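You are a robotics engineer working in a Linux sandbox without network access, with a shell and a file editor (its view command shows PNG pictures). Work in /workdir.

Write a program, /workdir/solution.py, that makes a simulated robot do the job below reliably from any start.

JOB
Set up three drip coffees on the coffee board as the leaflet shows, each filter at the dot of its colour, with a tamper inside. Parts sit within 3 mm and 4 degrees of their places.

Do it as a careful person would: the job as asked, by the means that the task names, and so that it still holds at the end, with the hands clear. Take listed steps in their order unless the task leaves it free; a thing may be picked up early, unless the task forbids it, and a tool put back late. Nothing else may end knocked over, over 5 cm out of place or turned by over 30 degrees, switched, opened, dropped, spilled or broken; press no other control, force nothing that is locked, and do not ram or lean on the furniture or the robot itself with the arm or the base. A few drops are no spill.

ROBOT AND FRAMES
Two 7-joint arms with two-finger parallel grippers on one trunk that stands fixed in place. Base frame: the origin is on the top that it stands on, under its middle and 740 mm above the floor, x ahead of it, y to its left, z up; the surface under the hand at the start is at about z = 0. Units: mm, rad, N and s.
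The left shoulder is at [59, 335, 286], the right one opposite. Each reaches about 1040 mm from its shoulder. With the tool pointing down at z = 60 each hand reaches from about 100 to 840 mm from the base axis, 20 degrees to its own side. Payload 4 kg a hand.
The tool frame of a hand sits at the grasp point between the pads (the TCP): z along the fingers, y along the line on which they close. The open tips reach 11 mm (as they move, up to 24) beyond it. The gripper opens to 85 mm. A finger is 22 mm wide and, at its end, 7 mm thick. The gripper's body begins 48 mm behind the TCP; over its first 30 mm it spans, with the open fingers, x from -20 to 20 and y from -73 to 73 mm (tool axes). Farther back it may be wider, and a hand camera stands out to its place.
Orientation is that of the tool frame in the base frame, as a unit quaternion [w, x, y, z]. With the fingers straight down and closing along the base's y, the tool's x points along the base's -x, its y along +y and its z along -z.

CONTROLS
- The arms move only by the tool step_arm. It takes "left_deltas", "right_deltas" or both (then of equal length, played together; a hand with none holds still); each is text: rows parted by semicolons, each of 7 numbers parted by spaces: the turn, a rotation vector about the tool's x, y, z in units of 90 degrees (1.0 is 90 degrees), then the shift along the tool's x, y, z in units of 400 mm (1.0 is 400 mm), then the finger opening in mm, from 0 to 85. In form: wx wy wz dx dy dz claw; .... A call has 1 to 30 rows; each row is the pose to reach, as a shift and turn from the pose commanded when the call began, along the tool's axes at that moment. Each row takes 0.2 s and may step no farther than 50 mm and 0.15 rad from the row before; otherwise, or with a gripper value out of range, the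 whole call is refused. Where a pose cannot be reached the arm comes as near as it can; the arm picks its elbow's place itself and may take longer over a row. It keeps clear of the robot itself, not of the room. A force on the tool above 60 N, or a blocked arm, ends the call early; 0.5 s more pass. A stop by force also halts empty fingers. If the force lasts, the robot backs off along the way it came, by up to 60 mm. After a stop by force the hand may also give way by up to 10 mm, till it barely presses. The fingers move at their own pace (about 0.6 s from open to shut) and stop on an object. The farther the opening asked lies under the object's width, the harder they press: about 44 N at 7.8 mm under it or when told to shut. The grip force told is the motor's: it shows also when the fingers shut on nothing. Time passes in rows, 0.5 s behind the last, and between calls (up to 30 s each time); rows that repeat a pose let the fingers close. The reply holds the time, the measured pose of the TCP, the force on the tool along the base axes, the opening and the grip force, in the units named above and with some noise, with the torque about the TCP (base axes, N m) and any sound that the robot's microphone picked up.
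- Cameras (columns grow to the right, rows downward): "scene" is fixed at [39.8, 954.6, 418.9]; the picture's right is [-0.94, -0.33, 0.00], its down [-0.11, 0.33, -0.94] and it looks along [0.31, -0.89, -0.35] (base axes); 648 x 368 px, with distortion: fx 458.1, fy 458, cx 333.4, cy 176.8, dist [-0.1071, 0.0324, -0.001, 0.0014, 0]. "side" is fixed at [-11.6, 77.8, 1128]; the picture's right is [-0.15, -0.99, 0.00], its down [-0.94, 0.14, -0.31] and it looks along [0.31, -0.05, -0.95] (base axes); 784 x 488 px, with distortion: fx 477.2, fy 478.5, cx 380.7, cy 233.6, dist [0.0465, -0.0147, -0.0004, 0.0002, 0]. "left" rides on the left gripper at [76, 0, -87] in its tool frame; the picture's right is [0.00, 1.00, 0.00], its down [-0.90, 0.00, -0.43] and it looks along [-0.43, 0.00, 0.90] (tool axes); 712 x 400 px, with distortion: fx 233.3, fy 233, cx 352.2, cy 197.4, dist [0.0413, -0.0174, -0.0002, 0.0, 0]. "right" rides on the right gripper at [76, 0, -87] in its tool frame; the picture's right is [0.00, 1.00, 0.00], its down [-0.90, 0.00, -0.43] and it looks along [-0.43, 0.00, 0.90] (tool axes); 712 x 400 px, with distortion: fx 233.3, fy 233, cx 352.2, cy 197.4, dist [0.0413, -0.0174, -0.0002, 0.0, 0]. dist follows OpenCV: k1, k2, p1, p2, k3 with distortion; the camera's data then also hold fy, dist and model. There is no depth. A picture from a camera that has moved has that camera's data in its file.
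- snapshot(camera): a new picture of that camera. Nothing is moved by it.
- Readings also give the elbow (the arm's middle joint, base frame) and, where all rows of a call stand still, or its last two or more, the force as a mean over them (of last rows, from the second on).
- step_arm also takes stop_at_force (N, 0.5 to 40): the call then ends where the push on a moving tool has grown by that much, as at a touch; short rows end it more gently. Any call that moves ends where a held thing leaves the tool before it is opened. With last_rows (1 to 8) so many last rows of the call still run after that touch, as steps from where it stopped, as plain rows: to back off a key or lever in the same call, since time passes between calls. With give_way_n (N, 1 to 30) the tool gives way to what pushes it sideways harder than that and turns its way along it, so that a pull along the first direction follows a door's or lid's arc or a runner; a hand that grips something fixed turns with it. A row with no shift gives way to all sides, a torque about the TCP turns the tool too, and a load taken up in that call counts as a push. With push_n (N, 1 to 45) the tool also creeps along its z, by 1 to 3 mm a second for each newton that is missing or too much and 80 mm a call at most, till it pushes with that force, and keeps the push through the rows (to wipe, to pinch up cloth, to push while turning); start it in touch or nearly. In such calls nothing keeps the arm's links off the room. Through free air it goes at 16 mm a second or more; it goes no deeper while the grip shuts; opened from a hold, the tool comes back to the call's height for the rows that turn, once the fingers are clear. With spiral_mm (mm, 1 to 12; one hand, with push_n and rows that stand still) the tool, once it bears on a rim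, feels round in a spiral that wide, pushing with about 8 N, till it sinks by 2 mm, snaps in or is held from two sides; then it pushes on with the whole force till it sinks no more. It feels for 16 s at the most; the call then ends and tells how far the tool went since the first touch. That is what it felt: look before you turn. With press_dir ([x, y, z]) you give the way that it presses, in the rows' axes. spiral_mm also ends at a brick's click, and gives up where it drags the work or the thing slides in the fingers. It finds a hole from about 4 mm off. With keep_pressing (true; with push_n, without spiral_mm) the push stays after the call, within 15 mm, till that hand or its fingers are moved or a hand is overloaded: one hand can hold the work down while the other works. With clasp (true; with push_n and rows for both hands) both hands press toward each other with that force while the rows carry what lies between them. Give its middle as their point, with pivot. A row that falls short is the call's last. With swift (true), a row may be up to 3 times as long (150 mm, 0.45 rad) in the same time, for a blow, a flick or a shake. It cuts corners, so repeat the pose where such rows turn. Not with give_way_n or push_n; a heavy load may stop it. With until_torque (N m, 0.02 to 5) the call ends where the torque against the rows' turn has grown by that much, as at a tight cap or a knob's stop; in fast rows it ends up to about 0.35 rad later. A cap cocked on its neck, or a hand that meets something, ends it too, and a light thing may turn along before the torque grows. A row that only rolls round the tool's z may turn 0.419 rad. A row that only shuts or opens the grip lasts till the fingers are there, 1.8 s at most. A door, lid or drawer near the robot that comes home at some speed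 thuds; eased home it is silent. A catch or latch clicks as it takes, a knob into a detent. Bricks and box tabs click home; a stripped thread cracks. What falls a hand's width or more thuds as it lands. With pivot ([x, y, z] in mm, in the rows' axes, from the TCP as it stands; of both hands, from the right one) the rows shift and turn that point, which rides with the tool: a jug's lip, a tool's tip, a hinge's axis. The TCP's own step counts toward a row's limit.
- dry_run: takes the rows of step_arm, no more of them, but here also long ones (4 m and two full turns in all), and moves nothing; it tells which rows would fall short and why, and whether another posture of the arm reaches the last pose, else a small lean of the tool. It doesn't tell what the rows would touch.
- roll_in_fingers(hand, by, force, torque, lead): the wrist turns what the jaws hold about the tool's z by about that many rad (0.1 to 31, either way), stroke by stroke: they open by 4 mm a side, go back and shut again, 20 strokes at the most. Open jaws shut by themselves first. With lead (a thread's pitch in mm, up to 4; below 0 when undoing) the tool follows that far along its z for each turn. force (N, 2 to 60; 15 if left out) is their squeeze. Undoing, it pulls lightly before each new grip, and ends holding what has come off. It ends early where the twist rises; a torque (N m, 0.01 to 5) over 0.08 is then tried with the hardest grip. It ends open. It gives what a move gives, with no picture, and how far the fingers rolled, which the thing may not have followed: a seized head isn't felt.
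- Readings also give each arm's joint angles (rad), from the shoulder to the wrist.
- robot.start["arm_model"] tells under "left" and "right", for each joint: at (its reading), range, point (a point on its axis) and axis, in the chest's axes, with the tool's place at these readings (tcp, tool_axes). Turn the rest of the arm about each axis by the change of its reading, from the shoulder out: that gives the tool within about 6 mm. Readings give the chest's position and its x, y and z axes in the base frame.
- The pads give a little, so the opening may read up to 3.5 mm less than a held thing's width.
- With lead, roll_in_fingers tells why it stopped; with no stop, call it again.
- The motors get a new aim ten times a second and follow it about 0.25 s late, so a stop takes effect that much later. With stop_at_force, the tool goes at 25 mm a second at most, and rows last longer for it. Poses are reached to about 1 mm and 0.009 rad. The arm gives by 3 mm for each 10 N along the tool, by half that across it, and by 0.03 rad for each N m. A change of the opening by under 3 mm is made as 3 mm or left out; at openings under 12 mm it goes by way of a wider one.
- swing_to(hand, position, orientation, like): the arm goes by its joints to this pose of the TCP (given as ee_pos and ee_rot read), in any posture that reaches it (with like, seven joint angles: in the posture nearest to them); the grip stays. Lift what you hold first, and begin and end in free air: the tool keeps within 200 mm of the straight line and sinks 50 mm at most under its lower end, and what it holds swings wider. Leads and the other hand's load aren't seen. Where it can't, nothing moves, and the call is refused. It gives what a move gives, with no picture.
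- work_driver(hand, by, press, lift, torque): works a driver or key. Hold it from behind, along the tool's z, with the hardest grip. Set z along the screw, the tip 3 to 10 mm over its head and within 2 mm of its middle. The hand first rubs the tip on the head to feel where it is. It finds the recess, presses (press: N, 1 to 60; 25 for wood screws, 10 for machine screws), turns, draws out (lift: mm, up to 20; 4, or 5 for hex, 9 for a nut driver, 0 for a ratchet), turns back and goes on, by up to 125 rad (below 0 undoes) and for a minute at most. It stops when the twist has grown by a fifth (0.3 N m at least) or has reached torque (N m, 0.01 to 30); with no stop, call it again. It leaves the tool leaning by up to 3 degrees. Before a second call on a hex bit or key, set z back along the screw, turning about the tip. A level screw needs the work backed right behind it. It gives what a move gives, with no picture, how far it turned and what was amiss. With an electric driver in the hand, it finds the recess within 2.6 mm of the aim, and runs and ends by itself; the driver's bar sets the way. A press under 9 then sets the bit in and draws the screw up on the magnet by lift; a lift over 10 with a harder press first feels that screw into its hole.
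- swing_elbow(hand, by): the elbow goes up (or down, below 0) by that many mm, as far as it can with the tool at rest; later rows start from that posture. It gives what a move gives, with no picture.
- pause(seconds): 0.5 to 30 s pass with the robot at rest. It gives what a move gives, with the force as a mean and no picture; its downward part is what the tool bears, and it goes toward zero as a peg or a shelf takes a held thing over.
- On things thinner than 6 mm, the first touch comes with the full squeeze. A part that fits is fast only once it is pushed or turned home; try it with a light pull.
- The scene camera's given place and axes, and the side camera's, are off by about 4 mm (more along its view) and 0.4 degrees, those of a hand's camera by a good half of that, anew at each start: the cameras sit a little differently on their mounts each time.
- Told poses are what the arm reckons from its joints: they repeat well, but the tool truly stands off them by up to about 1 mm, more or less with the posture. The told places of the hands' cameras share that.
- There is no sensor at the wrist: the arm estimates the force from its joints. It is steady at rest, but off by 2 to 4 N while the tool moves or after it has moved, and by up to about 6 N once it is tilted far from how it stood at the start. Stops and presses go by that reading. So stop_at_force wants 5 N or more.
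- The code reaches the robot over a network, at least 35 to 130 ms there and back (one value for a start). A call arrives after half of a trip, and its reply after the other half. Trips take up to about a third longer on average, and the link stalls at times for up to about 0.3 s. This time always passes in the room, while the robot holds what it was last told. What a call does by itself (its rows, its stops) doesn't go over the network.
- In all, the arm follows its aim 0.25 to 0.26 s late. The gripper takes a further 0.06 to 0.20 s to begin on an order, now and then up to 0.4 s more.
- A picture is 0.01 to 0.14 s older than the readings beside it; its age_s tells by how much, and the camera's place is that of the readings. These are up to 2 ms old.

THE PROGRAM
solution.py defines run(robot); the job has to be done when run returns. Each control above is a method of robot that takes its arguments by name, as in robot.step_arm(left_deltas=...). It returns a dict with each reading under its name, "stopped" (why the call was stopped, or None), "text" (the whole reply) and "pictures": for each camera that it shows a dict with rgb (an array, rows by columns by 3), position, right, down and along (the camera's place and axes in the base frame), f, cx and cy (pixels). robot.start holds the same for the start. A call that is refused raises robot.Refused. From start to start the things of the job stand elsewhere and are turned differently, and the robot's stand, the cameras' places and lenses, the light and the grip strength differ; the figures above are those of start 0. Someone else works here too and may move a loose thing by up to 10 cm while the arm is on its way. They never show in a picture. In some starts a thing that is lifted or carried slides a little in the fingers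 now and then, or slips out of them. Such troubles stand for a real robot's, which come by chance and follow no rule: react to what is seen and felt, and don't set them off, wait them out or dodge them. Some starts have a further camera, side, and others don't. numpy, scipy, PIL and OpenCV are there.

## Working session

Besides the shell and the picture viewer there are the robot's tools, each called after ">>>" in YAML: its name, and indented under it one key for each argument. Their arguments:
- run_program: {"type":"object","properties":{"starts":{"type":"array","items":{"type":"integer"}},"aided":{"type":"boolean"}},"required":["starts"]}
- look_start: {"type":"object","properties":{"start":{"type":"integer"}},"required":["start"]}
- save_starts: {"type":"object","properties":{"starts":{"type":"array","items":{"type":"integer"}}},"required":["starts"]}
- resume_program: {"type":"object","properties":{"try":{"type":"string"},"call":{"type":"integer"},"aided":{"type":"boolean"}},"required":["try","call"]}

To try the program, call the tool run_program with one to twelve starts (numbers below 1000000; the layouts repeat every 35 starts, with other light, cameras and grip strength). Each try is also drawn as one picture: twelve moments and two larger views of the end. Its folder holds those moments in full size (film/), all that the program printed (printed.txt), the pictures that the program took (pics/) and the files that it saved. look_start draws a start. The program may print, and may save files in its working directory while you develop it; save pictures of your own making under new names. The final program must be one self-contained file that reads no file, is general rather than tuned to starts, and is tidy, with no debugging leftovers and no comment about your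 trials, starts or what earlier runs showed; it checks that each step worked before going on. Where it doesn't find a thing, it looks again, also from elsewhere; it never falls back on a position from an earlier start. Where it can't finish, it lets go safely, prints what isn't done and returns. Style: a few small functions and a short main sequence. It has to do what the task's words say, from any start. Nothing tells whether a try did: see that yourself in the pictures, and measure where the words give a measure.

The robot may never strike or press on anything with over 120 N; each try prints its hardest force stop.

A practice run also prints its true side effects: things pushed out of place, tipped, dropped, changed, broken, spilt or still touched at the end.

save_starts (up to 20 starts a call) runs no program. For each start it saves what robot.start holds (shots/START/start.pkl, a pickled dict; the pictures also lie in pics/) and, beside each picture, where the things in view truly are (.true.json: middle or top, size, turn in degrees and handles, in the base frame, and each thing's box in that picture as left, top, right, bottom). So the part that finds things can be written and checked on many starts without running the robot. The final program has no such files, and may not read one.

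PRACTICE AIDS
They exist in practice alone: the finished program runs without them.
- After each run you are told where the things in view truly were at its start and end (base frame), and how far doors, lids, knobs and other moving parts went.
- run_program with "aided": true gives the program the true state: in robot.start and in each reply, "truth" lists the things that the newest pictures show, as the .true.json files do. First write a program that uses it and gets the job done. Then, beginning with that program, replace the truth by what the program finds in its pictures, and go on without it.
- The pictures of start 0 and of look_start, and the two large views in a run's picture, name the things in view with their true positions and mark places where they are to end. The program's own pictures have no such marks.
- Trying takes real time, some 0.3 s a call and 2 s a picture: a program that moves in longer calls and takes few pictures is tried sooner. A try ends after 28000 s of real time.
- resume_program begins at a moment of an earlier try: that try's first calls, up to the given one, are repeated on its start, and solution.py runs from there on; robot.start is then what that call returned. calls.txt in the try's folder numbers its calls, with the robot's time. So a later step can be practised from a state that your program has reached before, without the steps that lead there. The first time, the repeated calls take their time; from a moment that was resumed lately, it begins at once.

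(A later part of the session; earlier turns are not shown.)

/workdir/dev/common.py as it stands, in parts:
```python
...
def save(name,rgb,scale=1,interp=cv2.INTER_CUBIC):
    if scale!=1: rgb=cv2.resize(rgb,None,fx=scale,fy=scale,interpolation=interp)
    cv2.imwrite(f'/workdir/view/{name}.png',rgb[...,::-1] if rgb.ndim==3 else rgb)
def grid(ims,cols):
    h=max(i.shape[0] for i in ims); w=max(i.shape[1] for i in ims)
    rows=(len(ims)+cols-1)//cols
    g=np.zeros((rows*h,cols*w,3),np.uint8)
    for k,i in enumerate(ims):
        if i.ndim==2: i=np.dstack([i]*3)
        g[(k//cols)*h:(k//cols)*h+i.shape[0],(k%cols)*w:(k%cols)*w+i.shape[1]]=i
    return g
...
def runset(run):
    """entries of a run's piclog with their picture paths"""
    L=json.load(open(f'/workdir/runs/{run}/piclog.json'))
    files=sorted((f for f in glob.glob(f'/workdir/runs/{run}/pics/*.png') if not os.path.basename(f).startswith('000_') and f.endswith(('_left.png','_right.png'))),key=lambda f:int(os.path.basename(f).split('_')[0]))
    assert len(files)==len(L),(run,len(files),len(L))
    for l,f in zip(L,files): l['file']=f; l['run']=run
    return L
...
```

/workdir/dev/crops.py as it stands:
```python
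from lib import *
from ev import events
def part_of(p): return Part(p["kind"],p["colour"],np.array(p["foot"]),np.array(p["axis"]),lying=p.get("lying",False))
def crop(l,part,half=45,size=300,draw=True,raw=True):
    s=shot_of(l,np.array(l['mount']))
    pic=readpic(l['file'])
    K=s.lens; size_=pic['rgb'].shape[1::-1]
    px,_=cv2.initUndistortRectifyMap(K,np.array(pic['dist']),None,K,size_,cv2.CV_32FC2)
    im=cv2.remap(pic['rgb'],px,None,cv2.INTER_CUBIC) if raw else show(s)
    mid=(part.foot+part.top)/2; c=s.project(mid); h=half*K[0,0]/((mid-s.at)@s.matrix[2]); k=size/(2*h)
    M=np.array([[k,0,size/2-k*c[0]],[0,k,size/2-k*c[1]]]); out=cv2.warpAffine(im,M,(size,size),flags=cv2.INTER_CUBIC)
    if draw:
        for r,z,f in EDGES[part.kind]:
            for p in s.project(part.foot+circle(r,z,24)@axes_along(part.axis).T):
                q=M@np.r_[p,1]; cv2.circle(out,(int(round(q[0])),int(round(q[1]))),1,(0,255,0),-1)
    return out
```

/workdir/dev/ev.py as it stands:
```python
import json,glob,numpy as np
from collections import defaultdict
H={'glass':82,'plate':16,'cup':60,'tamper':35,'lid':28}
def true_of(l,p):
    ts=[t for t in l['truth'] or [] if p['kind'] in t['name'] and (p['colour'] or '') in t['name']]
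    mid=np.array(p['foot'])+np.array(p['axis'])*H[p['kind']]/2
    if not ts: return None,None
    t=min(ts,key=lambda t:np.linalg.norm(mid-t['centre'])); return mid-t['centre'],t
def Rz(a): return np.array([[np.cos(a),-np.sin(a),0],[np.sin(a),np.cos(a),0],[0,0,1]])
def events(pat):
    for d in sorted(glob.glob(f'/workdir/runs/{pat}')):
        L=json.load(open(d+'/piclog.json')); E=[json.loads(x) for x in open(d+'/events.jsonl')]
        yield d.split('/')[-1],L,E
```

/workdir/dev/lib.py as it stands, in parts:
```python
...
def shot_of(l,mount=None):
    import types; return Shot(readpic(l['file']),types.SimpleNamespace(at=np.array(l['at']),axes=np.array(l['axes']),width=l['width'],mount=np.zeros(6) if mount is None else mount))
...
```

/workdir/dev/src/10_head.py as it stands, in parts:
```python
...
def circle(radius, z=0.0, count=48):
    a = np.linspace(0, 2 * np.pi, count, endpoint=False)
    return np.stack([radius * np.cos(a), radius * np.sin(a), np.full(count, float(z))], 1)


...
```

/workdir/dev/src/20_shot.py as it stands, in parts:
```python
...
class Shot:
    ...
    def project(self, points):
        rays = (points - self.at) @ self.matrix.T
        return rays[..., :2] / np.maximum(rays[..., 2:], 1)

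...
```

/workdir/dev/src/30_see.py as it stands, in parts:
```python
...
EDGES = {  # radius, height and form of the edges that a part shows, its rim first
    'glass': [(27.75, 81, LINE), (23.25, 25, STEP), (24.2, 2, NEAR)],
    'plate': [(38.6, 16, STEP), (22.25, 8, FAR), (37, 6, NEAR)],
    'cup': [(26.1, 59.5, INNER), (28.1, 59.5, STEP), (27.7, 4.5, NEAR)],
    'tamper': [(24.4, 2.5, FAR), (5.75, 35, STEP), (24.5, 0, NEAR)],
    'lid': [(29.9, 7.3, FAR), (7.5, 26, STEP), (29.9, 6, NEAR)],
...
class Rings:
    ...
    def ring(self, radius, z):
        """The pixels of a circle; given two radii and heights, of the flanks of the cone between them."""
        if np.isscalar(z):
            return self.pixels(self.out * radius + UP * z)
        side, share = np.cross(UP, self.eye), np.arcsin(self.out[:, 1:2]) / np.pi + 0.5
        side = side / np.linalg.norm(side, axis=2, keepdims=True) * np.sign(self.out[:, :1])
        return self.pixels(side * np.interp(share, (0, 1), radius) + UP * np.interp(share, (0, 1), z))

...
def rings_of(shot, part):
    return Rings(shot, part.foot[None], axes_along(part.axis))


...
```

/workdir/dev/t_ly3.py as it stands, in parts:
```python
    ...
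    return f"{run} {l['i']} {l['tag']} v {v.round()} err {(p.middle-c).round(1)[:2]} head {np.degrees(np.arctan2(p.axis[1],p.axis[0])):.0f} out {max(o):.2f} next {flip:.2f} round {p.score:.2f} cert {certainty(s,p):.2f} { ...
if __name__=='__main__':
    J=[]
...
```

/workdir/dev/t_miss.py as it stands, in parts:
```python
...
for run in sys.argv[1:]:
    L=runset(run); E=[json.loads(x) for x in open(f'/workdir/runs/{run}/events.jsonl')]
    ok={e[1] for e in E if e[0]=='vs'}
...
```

```bash
cd /workdir/runs; for r in 022_start7 022_start21; do echo == $r; grep -v -E '^  (far|near|dots [0-9]|NO DOTS)|^board|^  [a-z ]+\[.*;|^ *\.$|Not done' $r/printed.txt | cut -c1-210 | head -75; done
```

```text
== 022_start7
t112.3 plan glass [459 119 0] ('left', '[451.23 -0.49 75.71 0.52 0.00]') 0.93
before drop: the glass is not where it was
t132.9 plan glass [273 268 0] ('left', '[221.90 -0.28 77.15 0.52 0.21]') 1.08
  grip glass score 1.00 err [0.4 -0.0 0.0] tilt 0 w 57.3 in tool [-16.0 -0.5 75.5]
  t146.2 ODD move left [318.9 183.5 195.0] yaw 0.24 tilt 0.21 err [0.1 0.3 -0.6] w 85.0 F [0.4, -0.5, -0.4] q [0.05 0.27 -0.41 2.00 -0.03 1.05 2.46] None ['heard: thud']
DROPPED glass [297 274 118]
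  lying? glass [255 365 25] head 126 round 0.92 cert 0.85 err [1.3 0.8 -0.8] tilt 86
  t150.7 MOVED gold plate [289 415 0] -> [325 474 0] score 0.72 err [1.1 -0.9 0.0]
  t150.7 NEW glass [279 332 22] 0.92 err [1.3 0.8 -0.8]
  t150.7 NEW glass [479 38 0] 0.55 err [1.3 -0.1 0.0]
TRUTH [('small coffee glass', [254.0, 364.0, 26.0], 86)]
t150.7 plan glass [279 332 22] None inf
t150.7 plan gold plate [325 474 0] ('left', '[301.74 0.50 16.90 1.05 0.00]') 0.9
t150.7 plan gold plate [360 260 0] ('left', '[308.08 -0.23 16.90 0.52 0.00]') 0.72
t150.7 plan gold plate [325 474 0] ('left', '[301.74 0.50 16.90 1.05 0.00]') 0.9
  grip gold plate score 1.00 err [-0.4 -0.7 -1.0] tilt 2 w 75.3 in tool [-1.2 -0.8 16.7]
  held  [0.1 -0.3 1.0] lean -0.3 score 0.97 err [0.3 -0.7 1.1] tilt 2 tool tilt -0.00
  held  [0.1 -0.0 0.4] lean 0.1 score 1.00 err [-0.6 -0.9 0.9] tilt 1 tool tilt 0.00
  over gold plate [0.1 0.1 10.9]
  seated gold plate [0.3 0.2 1.4]
t180.6 plan glass [279 332 22] None inf
MISSING the glass is out of reach [('small coffee glass', [478.0, 38.0, 41.0], 0)]
t180.6 plan glass [198 83 0] ('left', '[282.83 -1.06 75.71 0.52 0.00]') 0.58
  grip glass score 1.00 err [0.2 -0.4 0.0] tilt 0 w 57.3 in tool [0.8 -0.3 75.7]
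  t198.7 ODD move left [244.5 160.2 193.6] yaw -0.54 tilt 0.00 err [-0.4 0.8 0.5] w 85.0 F [-0.4, -1.3, 0.1] q [0.07 0.05 -0.69 2.23 0.04 0.87 2.90] None ['heard: thud']
DROPPED glass [196 82 118]
  lying? glass [256 366 25] head 124 round 0.92 cert 0.84 err [2.1 2.2 -0.8] tilt 86
  t203.4 NEW glass [180 62 0] 0.77 err [0.5 -0.1 0.0]
TRUTH [('small coffee glass', [254.0, 364.0, 26.0], 86)]
t203.4 plan glass [279 332 22] None inf
MISSING the glass is out of reach [('small coffee glass', [478.0, 38.0, 41.0], 0)]
t203.4 plan red cup [461 -203 0] ('left', '[666.80 -0.93 55.93 0.52 0.00]') 1.34
  grip red cup score 1.00 err [0.5 -0.1 0.0] tilt 0 w 55.8 in tool [-0.5 -0.1 55.4]
  t224.5 ODD move left [437.5 -262.7 174.1] yaw -0.40 tilt 0.00 err [0.3 0.2 -0.3] w 84.6 F [1.5, 0.9, 0.4] q [0.96 1.22 -0.50 0.22 0.47 1.73 2.48] None ['heard: thud']
DROPPED red cup [462 -205 119]
  tight way 6
  t242.2 NEW red cup [483 -184 0] 0.71 err [-2.0 0.1 0.0]
TRUTH [('small coffee glass', [254.0, 364.0, 26.0], 86)]
UPRIGHT red cup after 0
t242.2 plan blue cup [111 -113 0] ('left', '[445.95 -1.46 55.93 1.05 0.00]') 0.99
  grip blue cup score 0.98 err [0.6 -0.6 0.0] tilt 0 w 56.6 in tool [-0.1 0.2 57.0]
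  t269.3 ODD move left [175.2 -194.1 175.0] yaw -0.39 tilt 0.00 err [-0.9 -0.6 -0.1] w 85.0 F [-0.3, -1.0, -1.5] q [0.98 0.77 -0.72 1.35 0.51 1.22 1.80] None ['heard: thud']
DROPPED blue cup [212 -106 118]
  lying? blue cup [214 -11 28] head 79 round 0.92 cert 0.84 err [-0.8 0.2 -1.0] tilt 88
  t286.9 NEW blue cup [209 -40 27] 0.92 err [-0.8 0.2 -1.0]
TRUTH [('small coffee glass', [254.0, 364.0, 26.0], 86), ('blue filter cup', [215.0, -11.0, 29.0], 88)]
t286.9 plan blue cup [209 -40 27] None inf
t286.9 plan glass [180 62 0] ('right', '[409.94 -1.27 75.71 1.83 0.00]') 1.28
t286.9 plan glass [510 -400 0] ('right', '[455.43 0.15 75.71 0.52 0.00]') 0.92
t286.9 plan glass [180 62 0] ('right', '[409.94 -1.27 75.71 1.83 0.00]') 1.28
  grip glass score 0.93 err [-0.3 -0.5 0.0] tilt 0 w 57.3 in tool [-0.8 0.1 76.4]
  held  [-0.1 0.1 0.2] lean 0.0 score 1.00 err [-0.1 -0.1 0.1] tilt 0 tool tilt 0.01
  held  [0.0 -0.0 -0.2] lean -0.0 score 1.00 err [-0.9 -0.6 -0.2] tilt 0 tool tilt 0.01
  over glass [0.4 0.9 13.3]
  seated glass [-0.1 0.7 0.2]
t326.3 plan blue cup [209 -40 27] ('right', '[358.10 -1.12 33.71 2.88 -0.59]') 4.84
t326.3 plan blue cup [150 -10 0] ('right', '[332.32 -1.30 55.93 0.79 0.00]') 0.81
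t326.3 plan blue cup [209 -40 27] None inf
t326.3 plan blue cup [209 -40 27] ('right', '[358.10 -1.12 33.71 2.88 -0.59]') 4.84
t326.3 plan blue cup [150 -10 0] ('right', '[332.32 -1.30 55.93 0.79 0.00]') 0.81
t326.3 plan blue cup [209 -40 27] None inf
t326.3 plan blue cup [209 -40 27] ('right', '[358.10 -1.12 33.71 2.88 -0.59]') 4.84
t326.3 plan blue cup [150 -10 0] ('right', '[332.32 -1.30 55.93 0.79 0.00]') 0.81
t326.3 plan blue cup [209 -40 27] None inf
t326.3 plan blue cup [209 -40 27] ('right', '[358.10 -1.12 33.71 2.88 -0.59]') 4.84
t326.3 plan blue cup [150 -10 0] ('right', '[332.32 -1.30 55.93 0.79 0.00]') 0.81
t326.3 plan blue cup [209 -40 27] None inf
t326.3 plan gold cup [332 -234 0] ('right', '[288.45 -0.34 55.93 1.05 0.00]') 0.72
  grip gold cup score 1.00 err [-0.7 0.2 0.0] tilt 0 w 56.6 in tool [0.2 0.1 56.3]
  t343.7 ODD move right [270.9 -306.6 173.7] yaw -0.71 tilt -0.00 err [0.3 -0.8 0.4] w 85.0 F [2.5, -1.4, 1.5] q [-0.49 -0.01 -0.58 2.37 -0.01 0.78 2.35] None ['heard: thud']
DROPPED gold cup [333 -233 118]
  t348.6 NEW gold cup [358 -211 0] 0.67 err [-2.2 -0.4 0.0]
TRUTH [('small coffee glass', [254.0, 364.0, 26.0], 86), ('blue filter cup', [215.0, -11.0, 29.0], 88)]
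UPRIGHT gold cup after 0
robot time 355.0 wall 621 cpu 70
== 022_start21
t109.0 plan glass [504 473 0] ('left', '[466.91 0.31 75.71 1.05 0.00]') 1.05
  grip glass score 1.00 err [-1.0 0.3 0.0] tilt 0 w 56.4 in tool [0.1 -0.4 75.4]
  t137.2 ODD move left [580.5 457.0 194.1] yaw 1.36 tilt 0.00 err [0.4 -0.2 -0.1] w 85.3 F [-1.1, -0.8, 0.1] q [-0.20 0.63 0.08 1.35 -0.06 1.17 2.07] None ['heard: thud']
DROPPED glass [505 473 119]
  lying? glass [661 420 25] head -18 round 0.87 cert 0.69 err [2.5 -2.4 -0.8] tilt 86
  t142.2 NEW glass [623 433 22] 0.87 err [2.5 -2.4 -0.8]
TRUTH [('small coffee glass', [659.0, 422.0, 26.0], 86)]
t142.2 plan glass [623 433 22] None inf
t142.2 plan glass [541 379 0] ('left', '[483.18 0.10 77.67 0.52 -0.42]') 2.83
t142.2 plan glass [600 -220 0] ('right', '[550.97 -0.20 75.71 1.31 0.00]') 1.24
t142.2 plan glass [541 379 0] ('left', '[483.18 0.10 77.67 0.52 -0.42]') 2.83
  grip glass score 0.34 err [0.0 0.1 0.0] tilt 0 w 56.8 in tool [31.0 0.7 72.0]
the glass was not gripped ; again
t164.3 plan glass [623 433 22] None inf
t164.3 plan glass [542 379 0] ('left', '[483.83 0.10 77.67 0.52 -0.42]') 2.83
t164.3 plan glass [600 -220 0] ('left', '[770.54 -0.79 77.15 2.88 0.21]') 2.95
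t164.3 plan glass [542 379 0] ('left', '[483.83 0.10 77.67 0.52 -0.42]') 2.83
  grip glass score 0.34 err [-0.4 0.5 0.0] tilt 0 w 56.4 in tool [30.7 -0.4 71.8]
the glass was not gripped ; again
t183.3 plan glass [623 433 22] None inf
t183.3 plan glass [542 379 0] ('left', '[483.79 0.10 77.67 0.52 -0.42]') 2.83
t183.3 plan glass [600 -220 0] ('left', '[770.54 -0.79 77.15 2.88 0.21]') 2.95
t183.3 plan glass [542 379 0] ('left', '[483.79 0.10 77.67 0.52 -0.42]') 2.83
  grip glass score 0.35 err [-0.0 0.4 0.0] tilt 0 w 56.4 in tool [30.8 0.1 71.7]
the glass was not gripped ; again
t202.1 plan glass [623 433 22] None inf
t202.1 plan glass [542 379 0] ('left', '[483.77 0.10 77.67 0.52 -0.42]') 2.83
t202.1 plan glass [600 -220 0] ('left', '[770.54 -0.79 77.15 2.88 0.21]') 2.95
t202.1 plan glass [542 379 0] ('left', '[483.77 0.10 77.67 0.52 -0.42]') 2.83
  grip glass score 0.35 err [0.2 0.7 0.0] tilt 0 w 56.4 in tool [31.4 -0.0 71.4]
the glass was not gripped ; again
t220.8 plan glass [623 433 22] None inf
t220.8 plan glass [542 380 0] ('left', '[484.03 0.10 77.67 0.52 -0.42]') 2.83
t220.8 plan glass [600 -220 0] ('left', '[770.54 -0.79 77.15 2.88 0.21]') 2.95
t220.8 plan glass [542 380 0] ('left', '[484.03 0.10 77.67 0.52 -0.42]') 2.83
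  grip glass score 0.35 err [0.3 0.2 0.0] tilt 0 w 56.4 in tool [31.2 0.1 71.4]
the glass was not gripped ; again
t239.6 plan glass [542 379 0] ('left', '[484.65 0.10 75.71 0.52 0.00]') 1.01
  grip glass score 0.99 err [-1.0 0.1 0.0] tilt 0 w 56.4 in tool [0.6 0.3 75.4]
  t252.7 ODD move left [481.1 462.7 193.5] yaw 0.63 tilt 0.00 err [-0.2 0.5 1.0] w 85.3 F [-0.5, -2.3, 1.0] q [-0.40 0.43 -0.12 1.70 0.06 1.02 2.77] None ['heard: thud']
DROPPED glass [542 378 119]
  lying? glass [660 420 25] head -18 round 0.91 cert 0.83 err [1.2 -2.5 -0.8] tilt 86
  t257.5 NEW glass [529 404 0] 0.73 err [-0.1 0.3 0.0]
TRUTH [('small coffee glass', [659.0, 422.0, 26.0], 86)]
t257.5 plan glass [621 432 22] None inf
t257.5 plan glass [529 404 0] ('left', '[474.03 0.16 77.67 0.52 -0.42]') 2.77
t257.5 plan glass [600 -220 0] ('right', '[550.97 -0.20 75.71 1.31 0.00]') 1.24
t257.5 plan glass [529 404 0] ('left', '[474.03 0.16 77.67 0.52 -0.42]') 2.77
  grip glass score 0.42 err [-0.2 -0.3 0.0] tilt 0 w 56.4 in tool [30.6 -0.5 71.0]
the glass was not gripped ; again
t279.0 plan glass [621 432 22] None inf
t279.0 plan glass [529 405 0] ('left', '[473.96 0.16 77.67 0.52 -0.42]') 2.77
t279.0 plan glass [600 -220 0] ('right', '[550.97 -0.20 75.71 1.31 0.00]') 1.24
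t279.0 plan glass [529 405 0] ('left', '[473.96 0.16 77.67 0.52 -0.42]') 2.77
  grip glass score 0.43 err [0.2 0.7 0.0] tilt 0 w 56.4 in tool [31.1 -0.0 71.9]
the glass was not gripped ; again
t297.4 plan glass [621 432 22] None inf
t297.4 plan glass [529 405 0] ('left', '[474.18 0.16 77.67 0.52 -0.42]') 2.78
t297.4 plan glass [600 -220 0] ('right', '[550.97 -0.20 75.71 1.31 0.00]') 1.24
t297.4 plan glass [529 405 0] ('left', '[474.18 0.16 77.67 0.52 -0.42]') 2.78
  grip glass score 0.42 err [-0.1 0.5 0.0] tilt 0 w 56.4 in tool [31.4 -0.4 71.3]
the glass was not gripped ; again
t316.6 plan glass [621 432 22] None inf
t316.6 plan glass [529 405 0] ('left', '[474.23 0.16 77.67 0.52 -0.42]') 2.78
t316.6 plan glass [600 -220 0] ('right', '[550.97 -0.20 75.71 1.31 0.00]') 1.24
t316.6 plan glass [529 405 0] ('left', '[474.23 0.16 77.67 0.52 -0.42]') 2.78
  grip glass score 0.42 err [-0.1 -0.2 0.0] tilt 0 w 56.4 in tool [31.0 -0.4 70.9]
the glass was not gripped ; again
t335.6 plan glass [621 432 22] None inf
t335.6 plan glass [529 406 0] ('left', '[474.08 0.16 77.67 0.52 -0.42]') 2.78
t335.6 plan glass [600 -220 0] ('right', '[550.97 -0.20 75.71 1.31 0.00]') 1.24
t335.6 plan glass [529 406 0] ('left', '[474.08 0.16 77.67 0.52 -0.42]') 2.78
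  grip glass score 0.42 err [-0.1 0.4 0.0] tilt 0 w 56.4 in tool [30.2 0.5 71.2]
the glass was not gripped ; again
t354.6 plan glass [191 150 0] ('right', '[497.90 -1.30 75.71 0.52 0.00]') 1.01
```

```bash
cd /workdir/runs; for r in 022_start21; do echo == $r; grep -v -E '^  (far|dots [0-9]|NO DOTS)|^board|^  [a-z ]+\[.*;|^ *\.$|Not done|plan .* None|^  near (glass|[a-z]* plate)' $r/printed.txt | cut -c1-180 | awk '/^t354.6/{f=1} f' | awk '!s[$0]++' | grep -v -E 'plan (glass|[a-z]* plate) \[[-0-9]* [-0-9]* 0\]' | head -70; done
```

```text
== 022_start21
  grip glass score 1.00 err [-0.7 -0.2 0.0] tilt 0 w 57.3 in tool [0.3 0.5 75.6]
  t379.9 ODD move right [112.6 226.8 194.2] yaw 0.79 tilt -0.00 err [9.9 -9.1 0.1] w 85.3 F [0.1, -0.8, 0.6] q [1.08 0.78 -0.75 1.26 0.52 1.29 2.11] None ['right hand out of reach,
DROPPED glass [189 150 118]
  lying? glass [190 166 25] head 139 round 0.94 cert 0.88 err [-1.4 -1.5 -0.8] tilt 86
  t397.3 NEW glass [220 140 22] 0.94 err [-1.4 -1.5 -0.8]
TRUTH [('small coffee glass', [191.0, 168.0, 26.0], 86), ('small coffee glass', [659.0, 422.0, 26.0], 86)]
  grip glass score 0.41 err [-0.5 0.3 0.0] tilt 0 w 56.4 in tool [31.4 -0.6 71.9]
the glass was not gripped ; again
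  grip blue plate score 1.00 err [0.4 0.8 0.0] tilt 0 w 76.9 in tool [-0.5 0.1 17.2]
  tight way 12.876960550199541
  held SLID [-0.5 -0.9 -1.2] lean -0.8 score 1.00 err [-0.0 -0.6 -0.8] tilt 0 tool tilt 0.00
  held  [-0.1 -0.0 0.0] lean -0.0 score 1.00 err [-0.2 -0.8 -1.6] tilt 1 tool tilt 0.01
  over blue plate [-0.6 -0.4 10.3]
  seated blue plate [0.3 -0.4 -0.5]
  grip glass score 1.00 err [-0.6 0.8 0.0] tilt 0 w 56.4 in tool [-30.7 0.1 71.5]
  held  [0.5 -0.1 -0.6] lean -0.5 score 0.88 err [-0.7 0.0 -0.7] tilt 0 tool tilt 0.42
  held  [0.0 -0.3 0.4] lean -0.1 score 1.00 err [-0.5 -0.8 -0.7] tilt 1 tool tilt 0.43
  over glass [0.9 -0.6 14.1]
  seated glass [0.2 0.3 -0.4]
MISSING the glass is out of reach [('small coffee glass', [421.0, -370.0, 65.0], 1)]
t515.5 plan red cup [452 125 0] ('left', '[442.55 -0.48 55.93 0.52 0.00]') 0.94
  near red cup score 0.77 err [0.5 0.6 0.0] tilt 0
  grip red cup score 1.00 err [-0.3 0.0 0.0] tilt 0 w 56.4 in tool [-0.6 -0.0 56.0]
  t543.1 ODD move left [457.1 7.5 174.2] yaw 0.05 tilt -0.00 err [-0.2 -0.3 -0.6] w 85.3 F [-2.5, -1.3, -0.7] q [0.44 0.64 -0.41 1.46 0.27 1.10 2.19] None ['heard: thud']
DROPPED red cup [453 125 118]
  lying? red cup [448 329 28] head 91 round 0.92 cert 0.75 err [-0.3 1.1 -1.0] tilt 88
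  t547.9 NEW red cup [448 299 27] 0.92 err [-0.3 1.1 -1.0]
TRUTH [('small coffee glass', [191.0, 168.0, 26.0], 86), ('red filter cup', [448.0, 328.0, 29.0], 88), ('small coffee glass', [659.0, 422.0, 26.0], 86)]
t547.9 plan red cup [448 299 27] ('left', '[387.52 0.01 33.71 4.73 -0.59]') 10.42
t547.9 plan red cup [510 380 0] ('left', '[452.66 0.11 55.93 0.52 0.00]') 0.92
t547.9 plan red cup [448 299 27] ('left', '[387.54 0.00 34.29 4.73 -0.42]') 11.23
  lying? red cup [448 329 28] head 90 round 0.92 cert 0.84 err [0.4 0.5 -1.0] tilt 88
  lying? red cup [449 328 28] head 90 round 0.92 cert 0.84 err [0.6 0.1 -1.0] tilt 88
  near red cup score 0.92 err [-0.0 0.6 -1.0] tilt 88
  grip red cup score 0.07 err [0.2 1.0 -0.0] tilt 88 w 56.0 in tool [-27.2 1.1 20.4]
the red cup was not gripped ; again
t573.6 plan red cup [449 298 27] ('left', '[388.46 0.00 33.71 4.72 -0.59]') 10.21
t573.6 plan red cup [510 380 0] ('left', '[452.66 0.11 55.93 0.52 0.00]') 0.92
t573.6 plan red cup [449 298 27] ('left', '[388.46 0.00 33.71 4.72 -0.59]') 10.86
  lying? red cup [458 327 28] head 91 round 0.92 cert 0.84 err [-0.1 -0.6 -1.0] tilt 88
  t576.0 MOVED red cup [449 298 27] -> [458 297 27] score 0.92 err [-0.1 -0.6 -1.0]
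t576.0 plan red cup [458 297 27] ('left', '[397.74 0.00 33.71 4.72 -0.59]') 8.16
  lying? red cup [458 327 28] head 91 round 0.92 cert 0.84 err [-0.4 -0.6 -1.0] tilt 88
  lying? red cup [458 279 28] head 89 round 0.92 cert 0.84 err [-0.2 -48.7 -1.0] tilt 88
  t583.0 MOVED red cup [458 297 27] -> [457 249 27] score 0.92 err [-0.2 -48.7 -1.0]
  near red cup score 0.92 err [52.1 0.1 -1.0] tilt 88
t583.0 plan red cup [459 246 27] ('left', '[401.88 -0.13 33.71 4.85 -0.59]') 5.56
  lying? red cup [458 327 28] head 91 round 0.92 cert 0.84 err [-0.2 -0.7 -1.0] tilt 88
  t587.0 MOVED red cup [459 246 27] -> [458 297 27] score 0.92 err [-0.2 -0.7 -1.0]
t587.0 plan red cup [458 297 27] ('left', '[397.63 0.00 33.71 4.72 -0.59]') 8.1
  lying? red cup [458 327 28] head 91 round 0.92 cert 0.84 err [-0.3 -0.6 -1.0] tilt 88
  lying? red cup [459 276 28] head 90 round 0.93 cert 0.86 err [0.6 -51.7 -1.0] tilt 88
  t594.2 MOVED red cup [458 297 27] -> [459 246 27] score 0.93 err [0.6 -51.7 -1.0]
  near red cup score 0.93 err [51.7 0.0 -1.0] tilt 88
t594.2 plan red cup [459 246 27] ('left', '[401.57 -0.12 33.71 4.84 -0.59]') 5.6
  lying? red cup [458 328 28] head 91 round 0.92 cert 0.84 err [-0.0 -0.4 -1.0] tilt 88
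  t598.2 MOVED red cup [459 246 27] -> [458 298 27] score 0.92 err [-0.0 -0.4 -1.0]
t598.2 plan red cup [458 298 27] ('left', '[397.85 0.00 33.71 4.72 -0.59]') 8.16
  lying? red cup [458 328 28] head 91 round 0.92 cert 0.84 err [-0.0 -0.2 -1.0] tilt 88
  lying? red cup [459 275 28] head 91 round 0.92 cert 0.85 err [1.1 -53.0 -1.0] tilt 88
  t605.4 MOVED red cup [458 298 27] -> [460 245 27] score 0.92 err [1.1 -53.0 -1.0]
  near red cup score 0.92 err [53.1 0.4 -1.0] tilt 88
t605.4 plan red cup [459 245 27] ('left', '[402.12 -0.13 33.71 4.85 -0.59]') 5.57
  lying? red cup [458 328 28] head 91 round 0.92 cert 0.84 err [-0.3 -0.3 -1.0] tilt 88
  t609.4 MOVED red cup [459 245 27] -> [458 298 27] score 0.92 err [-0.3 -0.3 -1.0]
t609.4 plan red cup [458 298 27] ('left', '[397.39 0.00 33.71 4.72 -0.59]') 8.33
  lying? red cup [458 327 28] head 91 round 0.92 cert 0.84 err [-0.0 -0.8 -1.0] tilt 88
  lying? red cup [459 279 28] head 91 round 0.92 cert 0.84 err [0.7 -49.0 -1.0] tilt 88
  t616.5 MOVED red cup [458 297 27] -> [459 249 27] score 0.92 err [0.7 -49.0 -1.0]
  near red cup score 0.92 err [49.2 0.1 -1.0] tilt 88
```

```bash
cd /workdir/dev; export OMP_NUM_THREADS=1 OPENBLAS_NUM_THREADS=1; cat > t_ev.py <<'E'
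"""t_ev.py RUN 'python filter on tag,p,i' [max]: crops of the fits that a run made"""
from crops import *
import sys
def draw(l,p,half=65,size=230,label=''):
    s=shot_of(l,np.array(l['mount'])); im=crop(l,p,half,size,False); mid=p.middle; cc=s.project(mid); k=size/(2*half*s.lens[0,0]/((mid-s.at)@s.matrix[2])); R=rings_of(s,p)
    for r_,z,_ in EDGES[p.look]:
        for q in R.ring(r_,z)[0][::2]: cv2.circle(im,tuple(np.int32((q-cc)*k+size/2)),1,(0,255,0),-1)
    cv2.putText(im,label,(2,12),0,.42,(255,0,255)); return im
def fits(run):
    L=runset(run)
    for e in map(json.loads,open(f'/workdir/runs/{run}/events.jsonl')):
        if e[0] in('vs','held'):
            tag,p=(e[2],e[3]) if e[0]=='vs' else (L[e[1]]['tag'],e[3])
            q=part_of(p); q.score=p['score']; yield e[1],tag,q,L[e[1]],e[4]
if __name__=='__main__':
    ims=[]
    for run in sys.argv[1].split():
        for i,tag,p,l,arm in fits(run):
            if eval(sys.argv[2]) and len(ims)<int(sys.argv[3]): ims.append(draw(l,p,label=f"{i} {tag} {p.score:.2f} t{arm['tilt']:.2f}"))
    save('c',grid(ims,6))
E
python3 t_ev.py 022_start21 "p.lying or (tag=='grip' and p.score<.4 and i<45)" 12
```

```text
(no output)
```

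View /workdir/view/c.png

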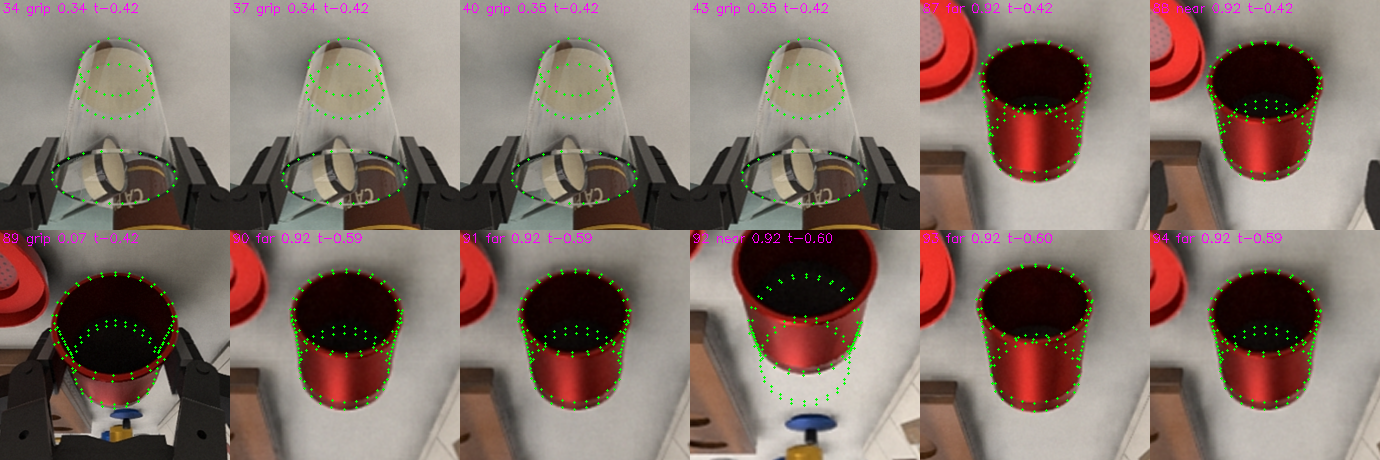

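```bash
cd /workdir/dev; cat > t_low.py <<'E'
from ev import *
import sys
rows=[]
for pat in sys.argv[1:]:
  for run,L,E in events(pat):
    for e in E:
        if e[0] not in('vs','held'): continue
        tag,p=(e[2],e[3]) if e[0]=='vs' else (L[e[1]]['tag'],e[3])
        if tag in('far','near') or p.get('lying'): continue
        err,t=true_of(L[e[1]],p)
        if p['score']<0.7: rows.append((round(p['score'],2),run,e[1],tag,p['kind'],round(e[4]['tilt'],2),None if err is None else err.round(1).tolist(),t and t['tilt']))
        else: rows.append((p['score'],0,0,tag,p['kind'],0,None if err is None else err,0))
low=sorted(r for r in rows if r[1]); print(len(rows),len(low))
for r in low: print(*r)
E
python3 t_low.py '018*' '022*' | awk '!(/022_start21/ && /grip glass/ && n++>2)'
```

```text
623 18
0.34 022_start21 34 grip glass -0.42 [-0.1, 0.1, 0.0] 0
0.34 022_start21 37 grip glass -0.42 [-0.6, 0.2, 0.0] 0
0.35 022_start21 40 grip glass -0.42 [-0.3, 0.3, 0.0] 0
0.41 018_start11 67 hover plate -0.6 [0.9, 0.9, -0.1] 0
0.56 018_start11 65 grip plate -0.59 [-1.0, -0.8, 0.0] 0
0.6 018_start21 56 hover plate -0.61 [0.7, 0.8, -0.1] 1
0.63 018_start21 55 view plate -0.59 [0.7, -0.2, 0.1] 0
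0.66 018_start11 66 view plate -0.6 [0.3, 0.5, -0.2] 0
0.66 018_start23 61 below glass -0.0 [0.4, -1.0, 0.0] 0
0.68 018_start19 88 view plate -0.42 [0.4, 0.3, 0.7] 0
```

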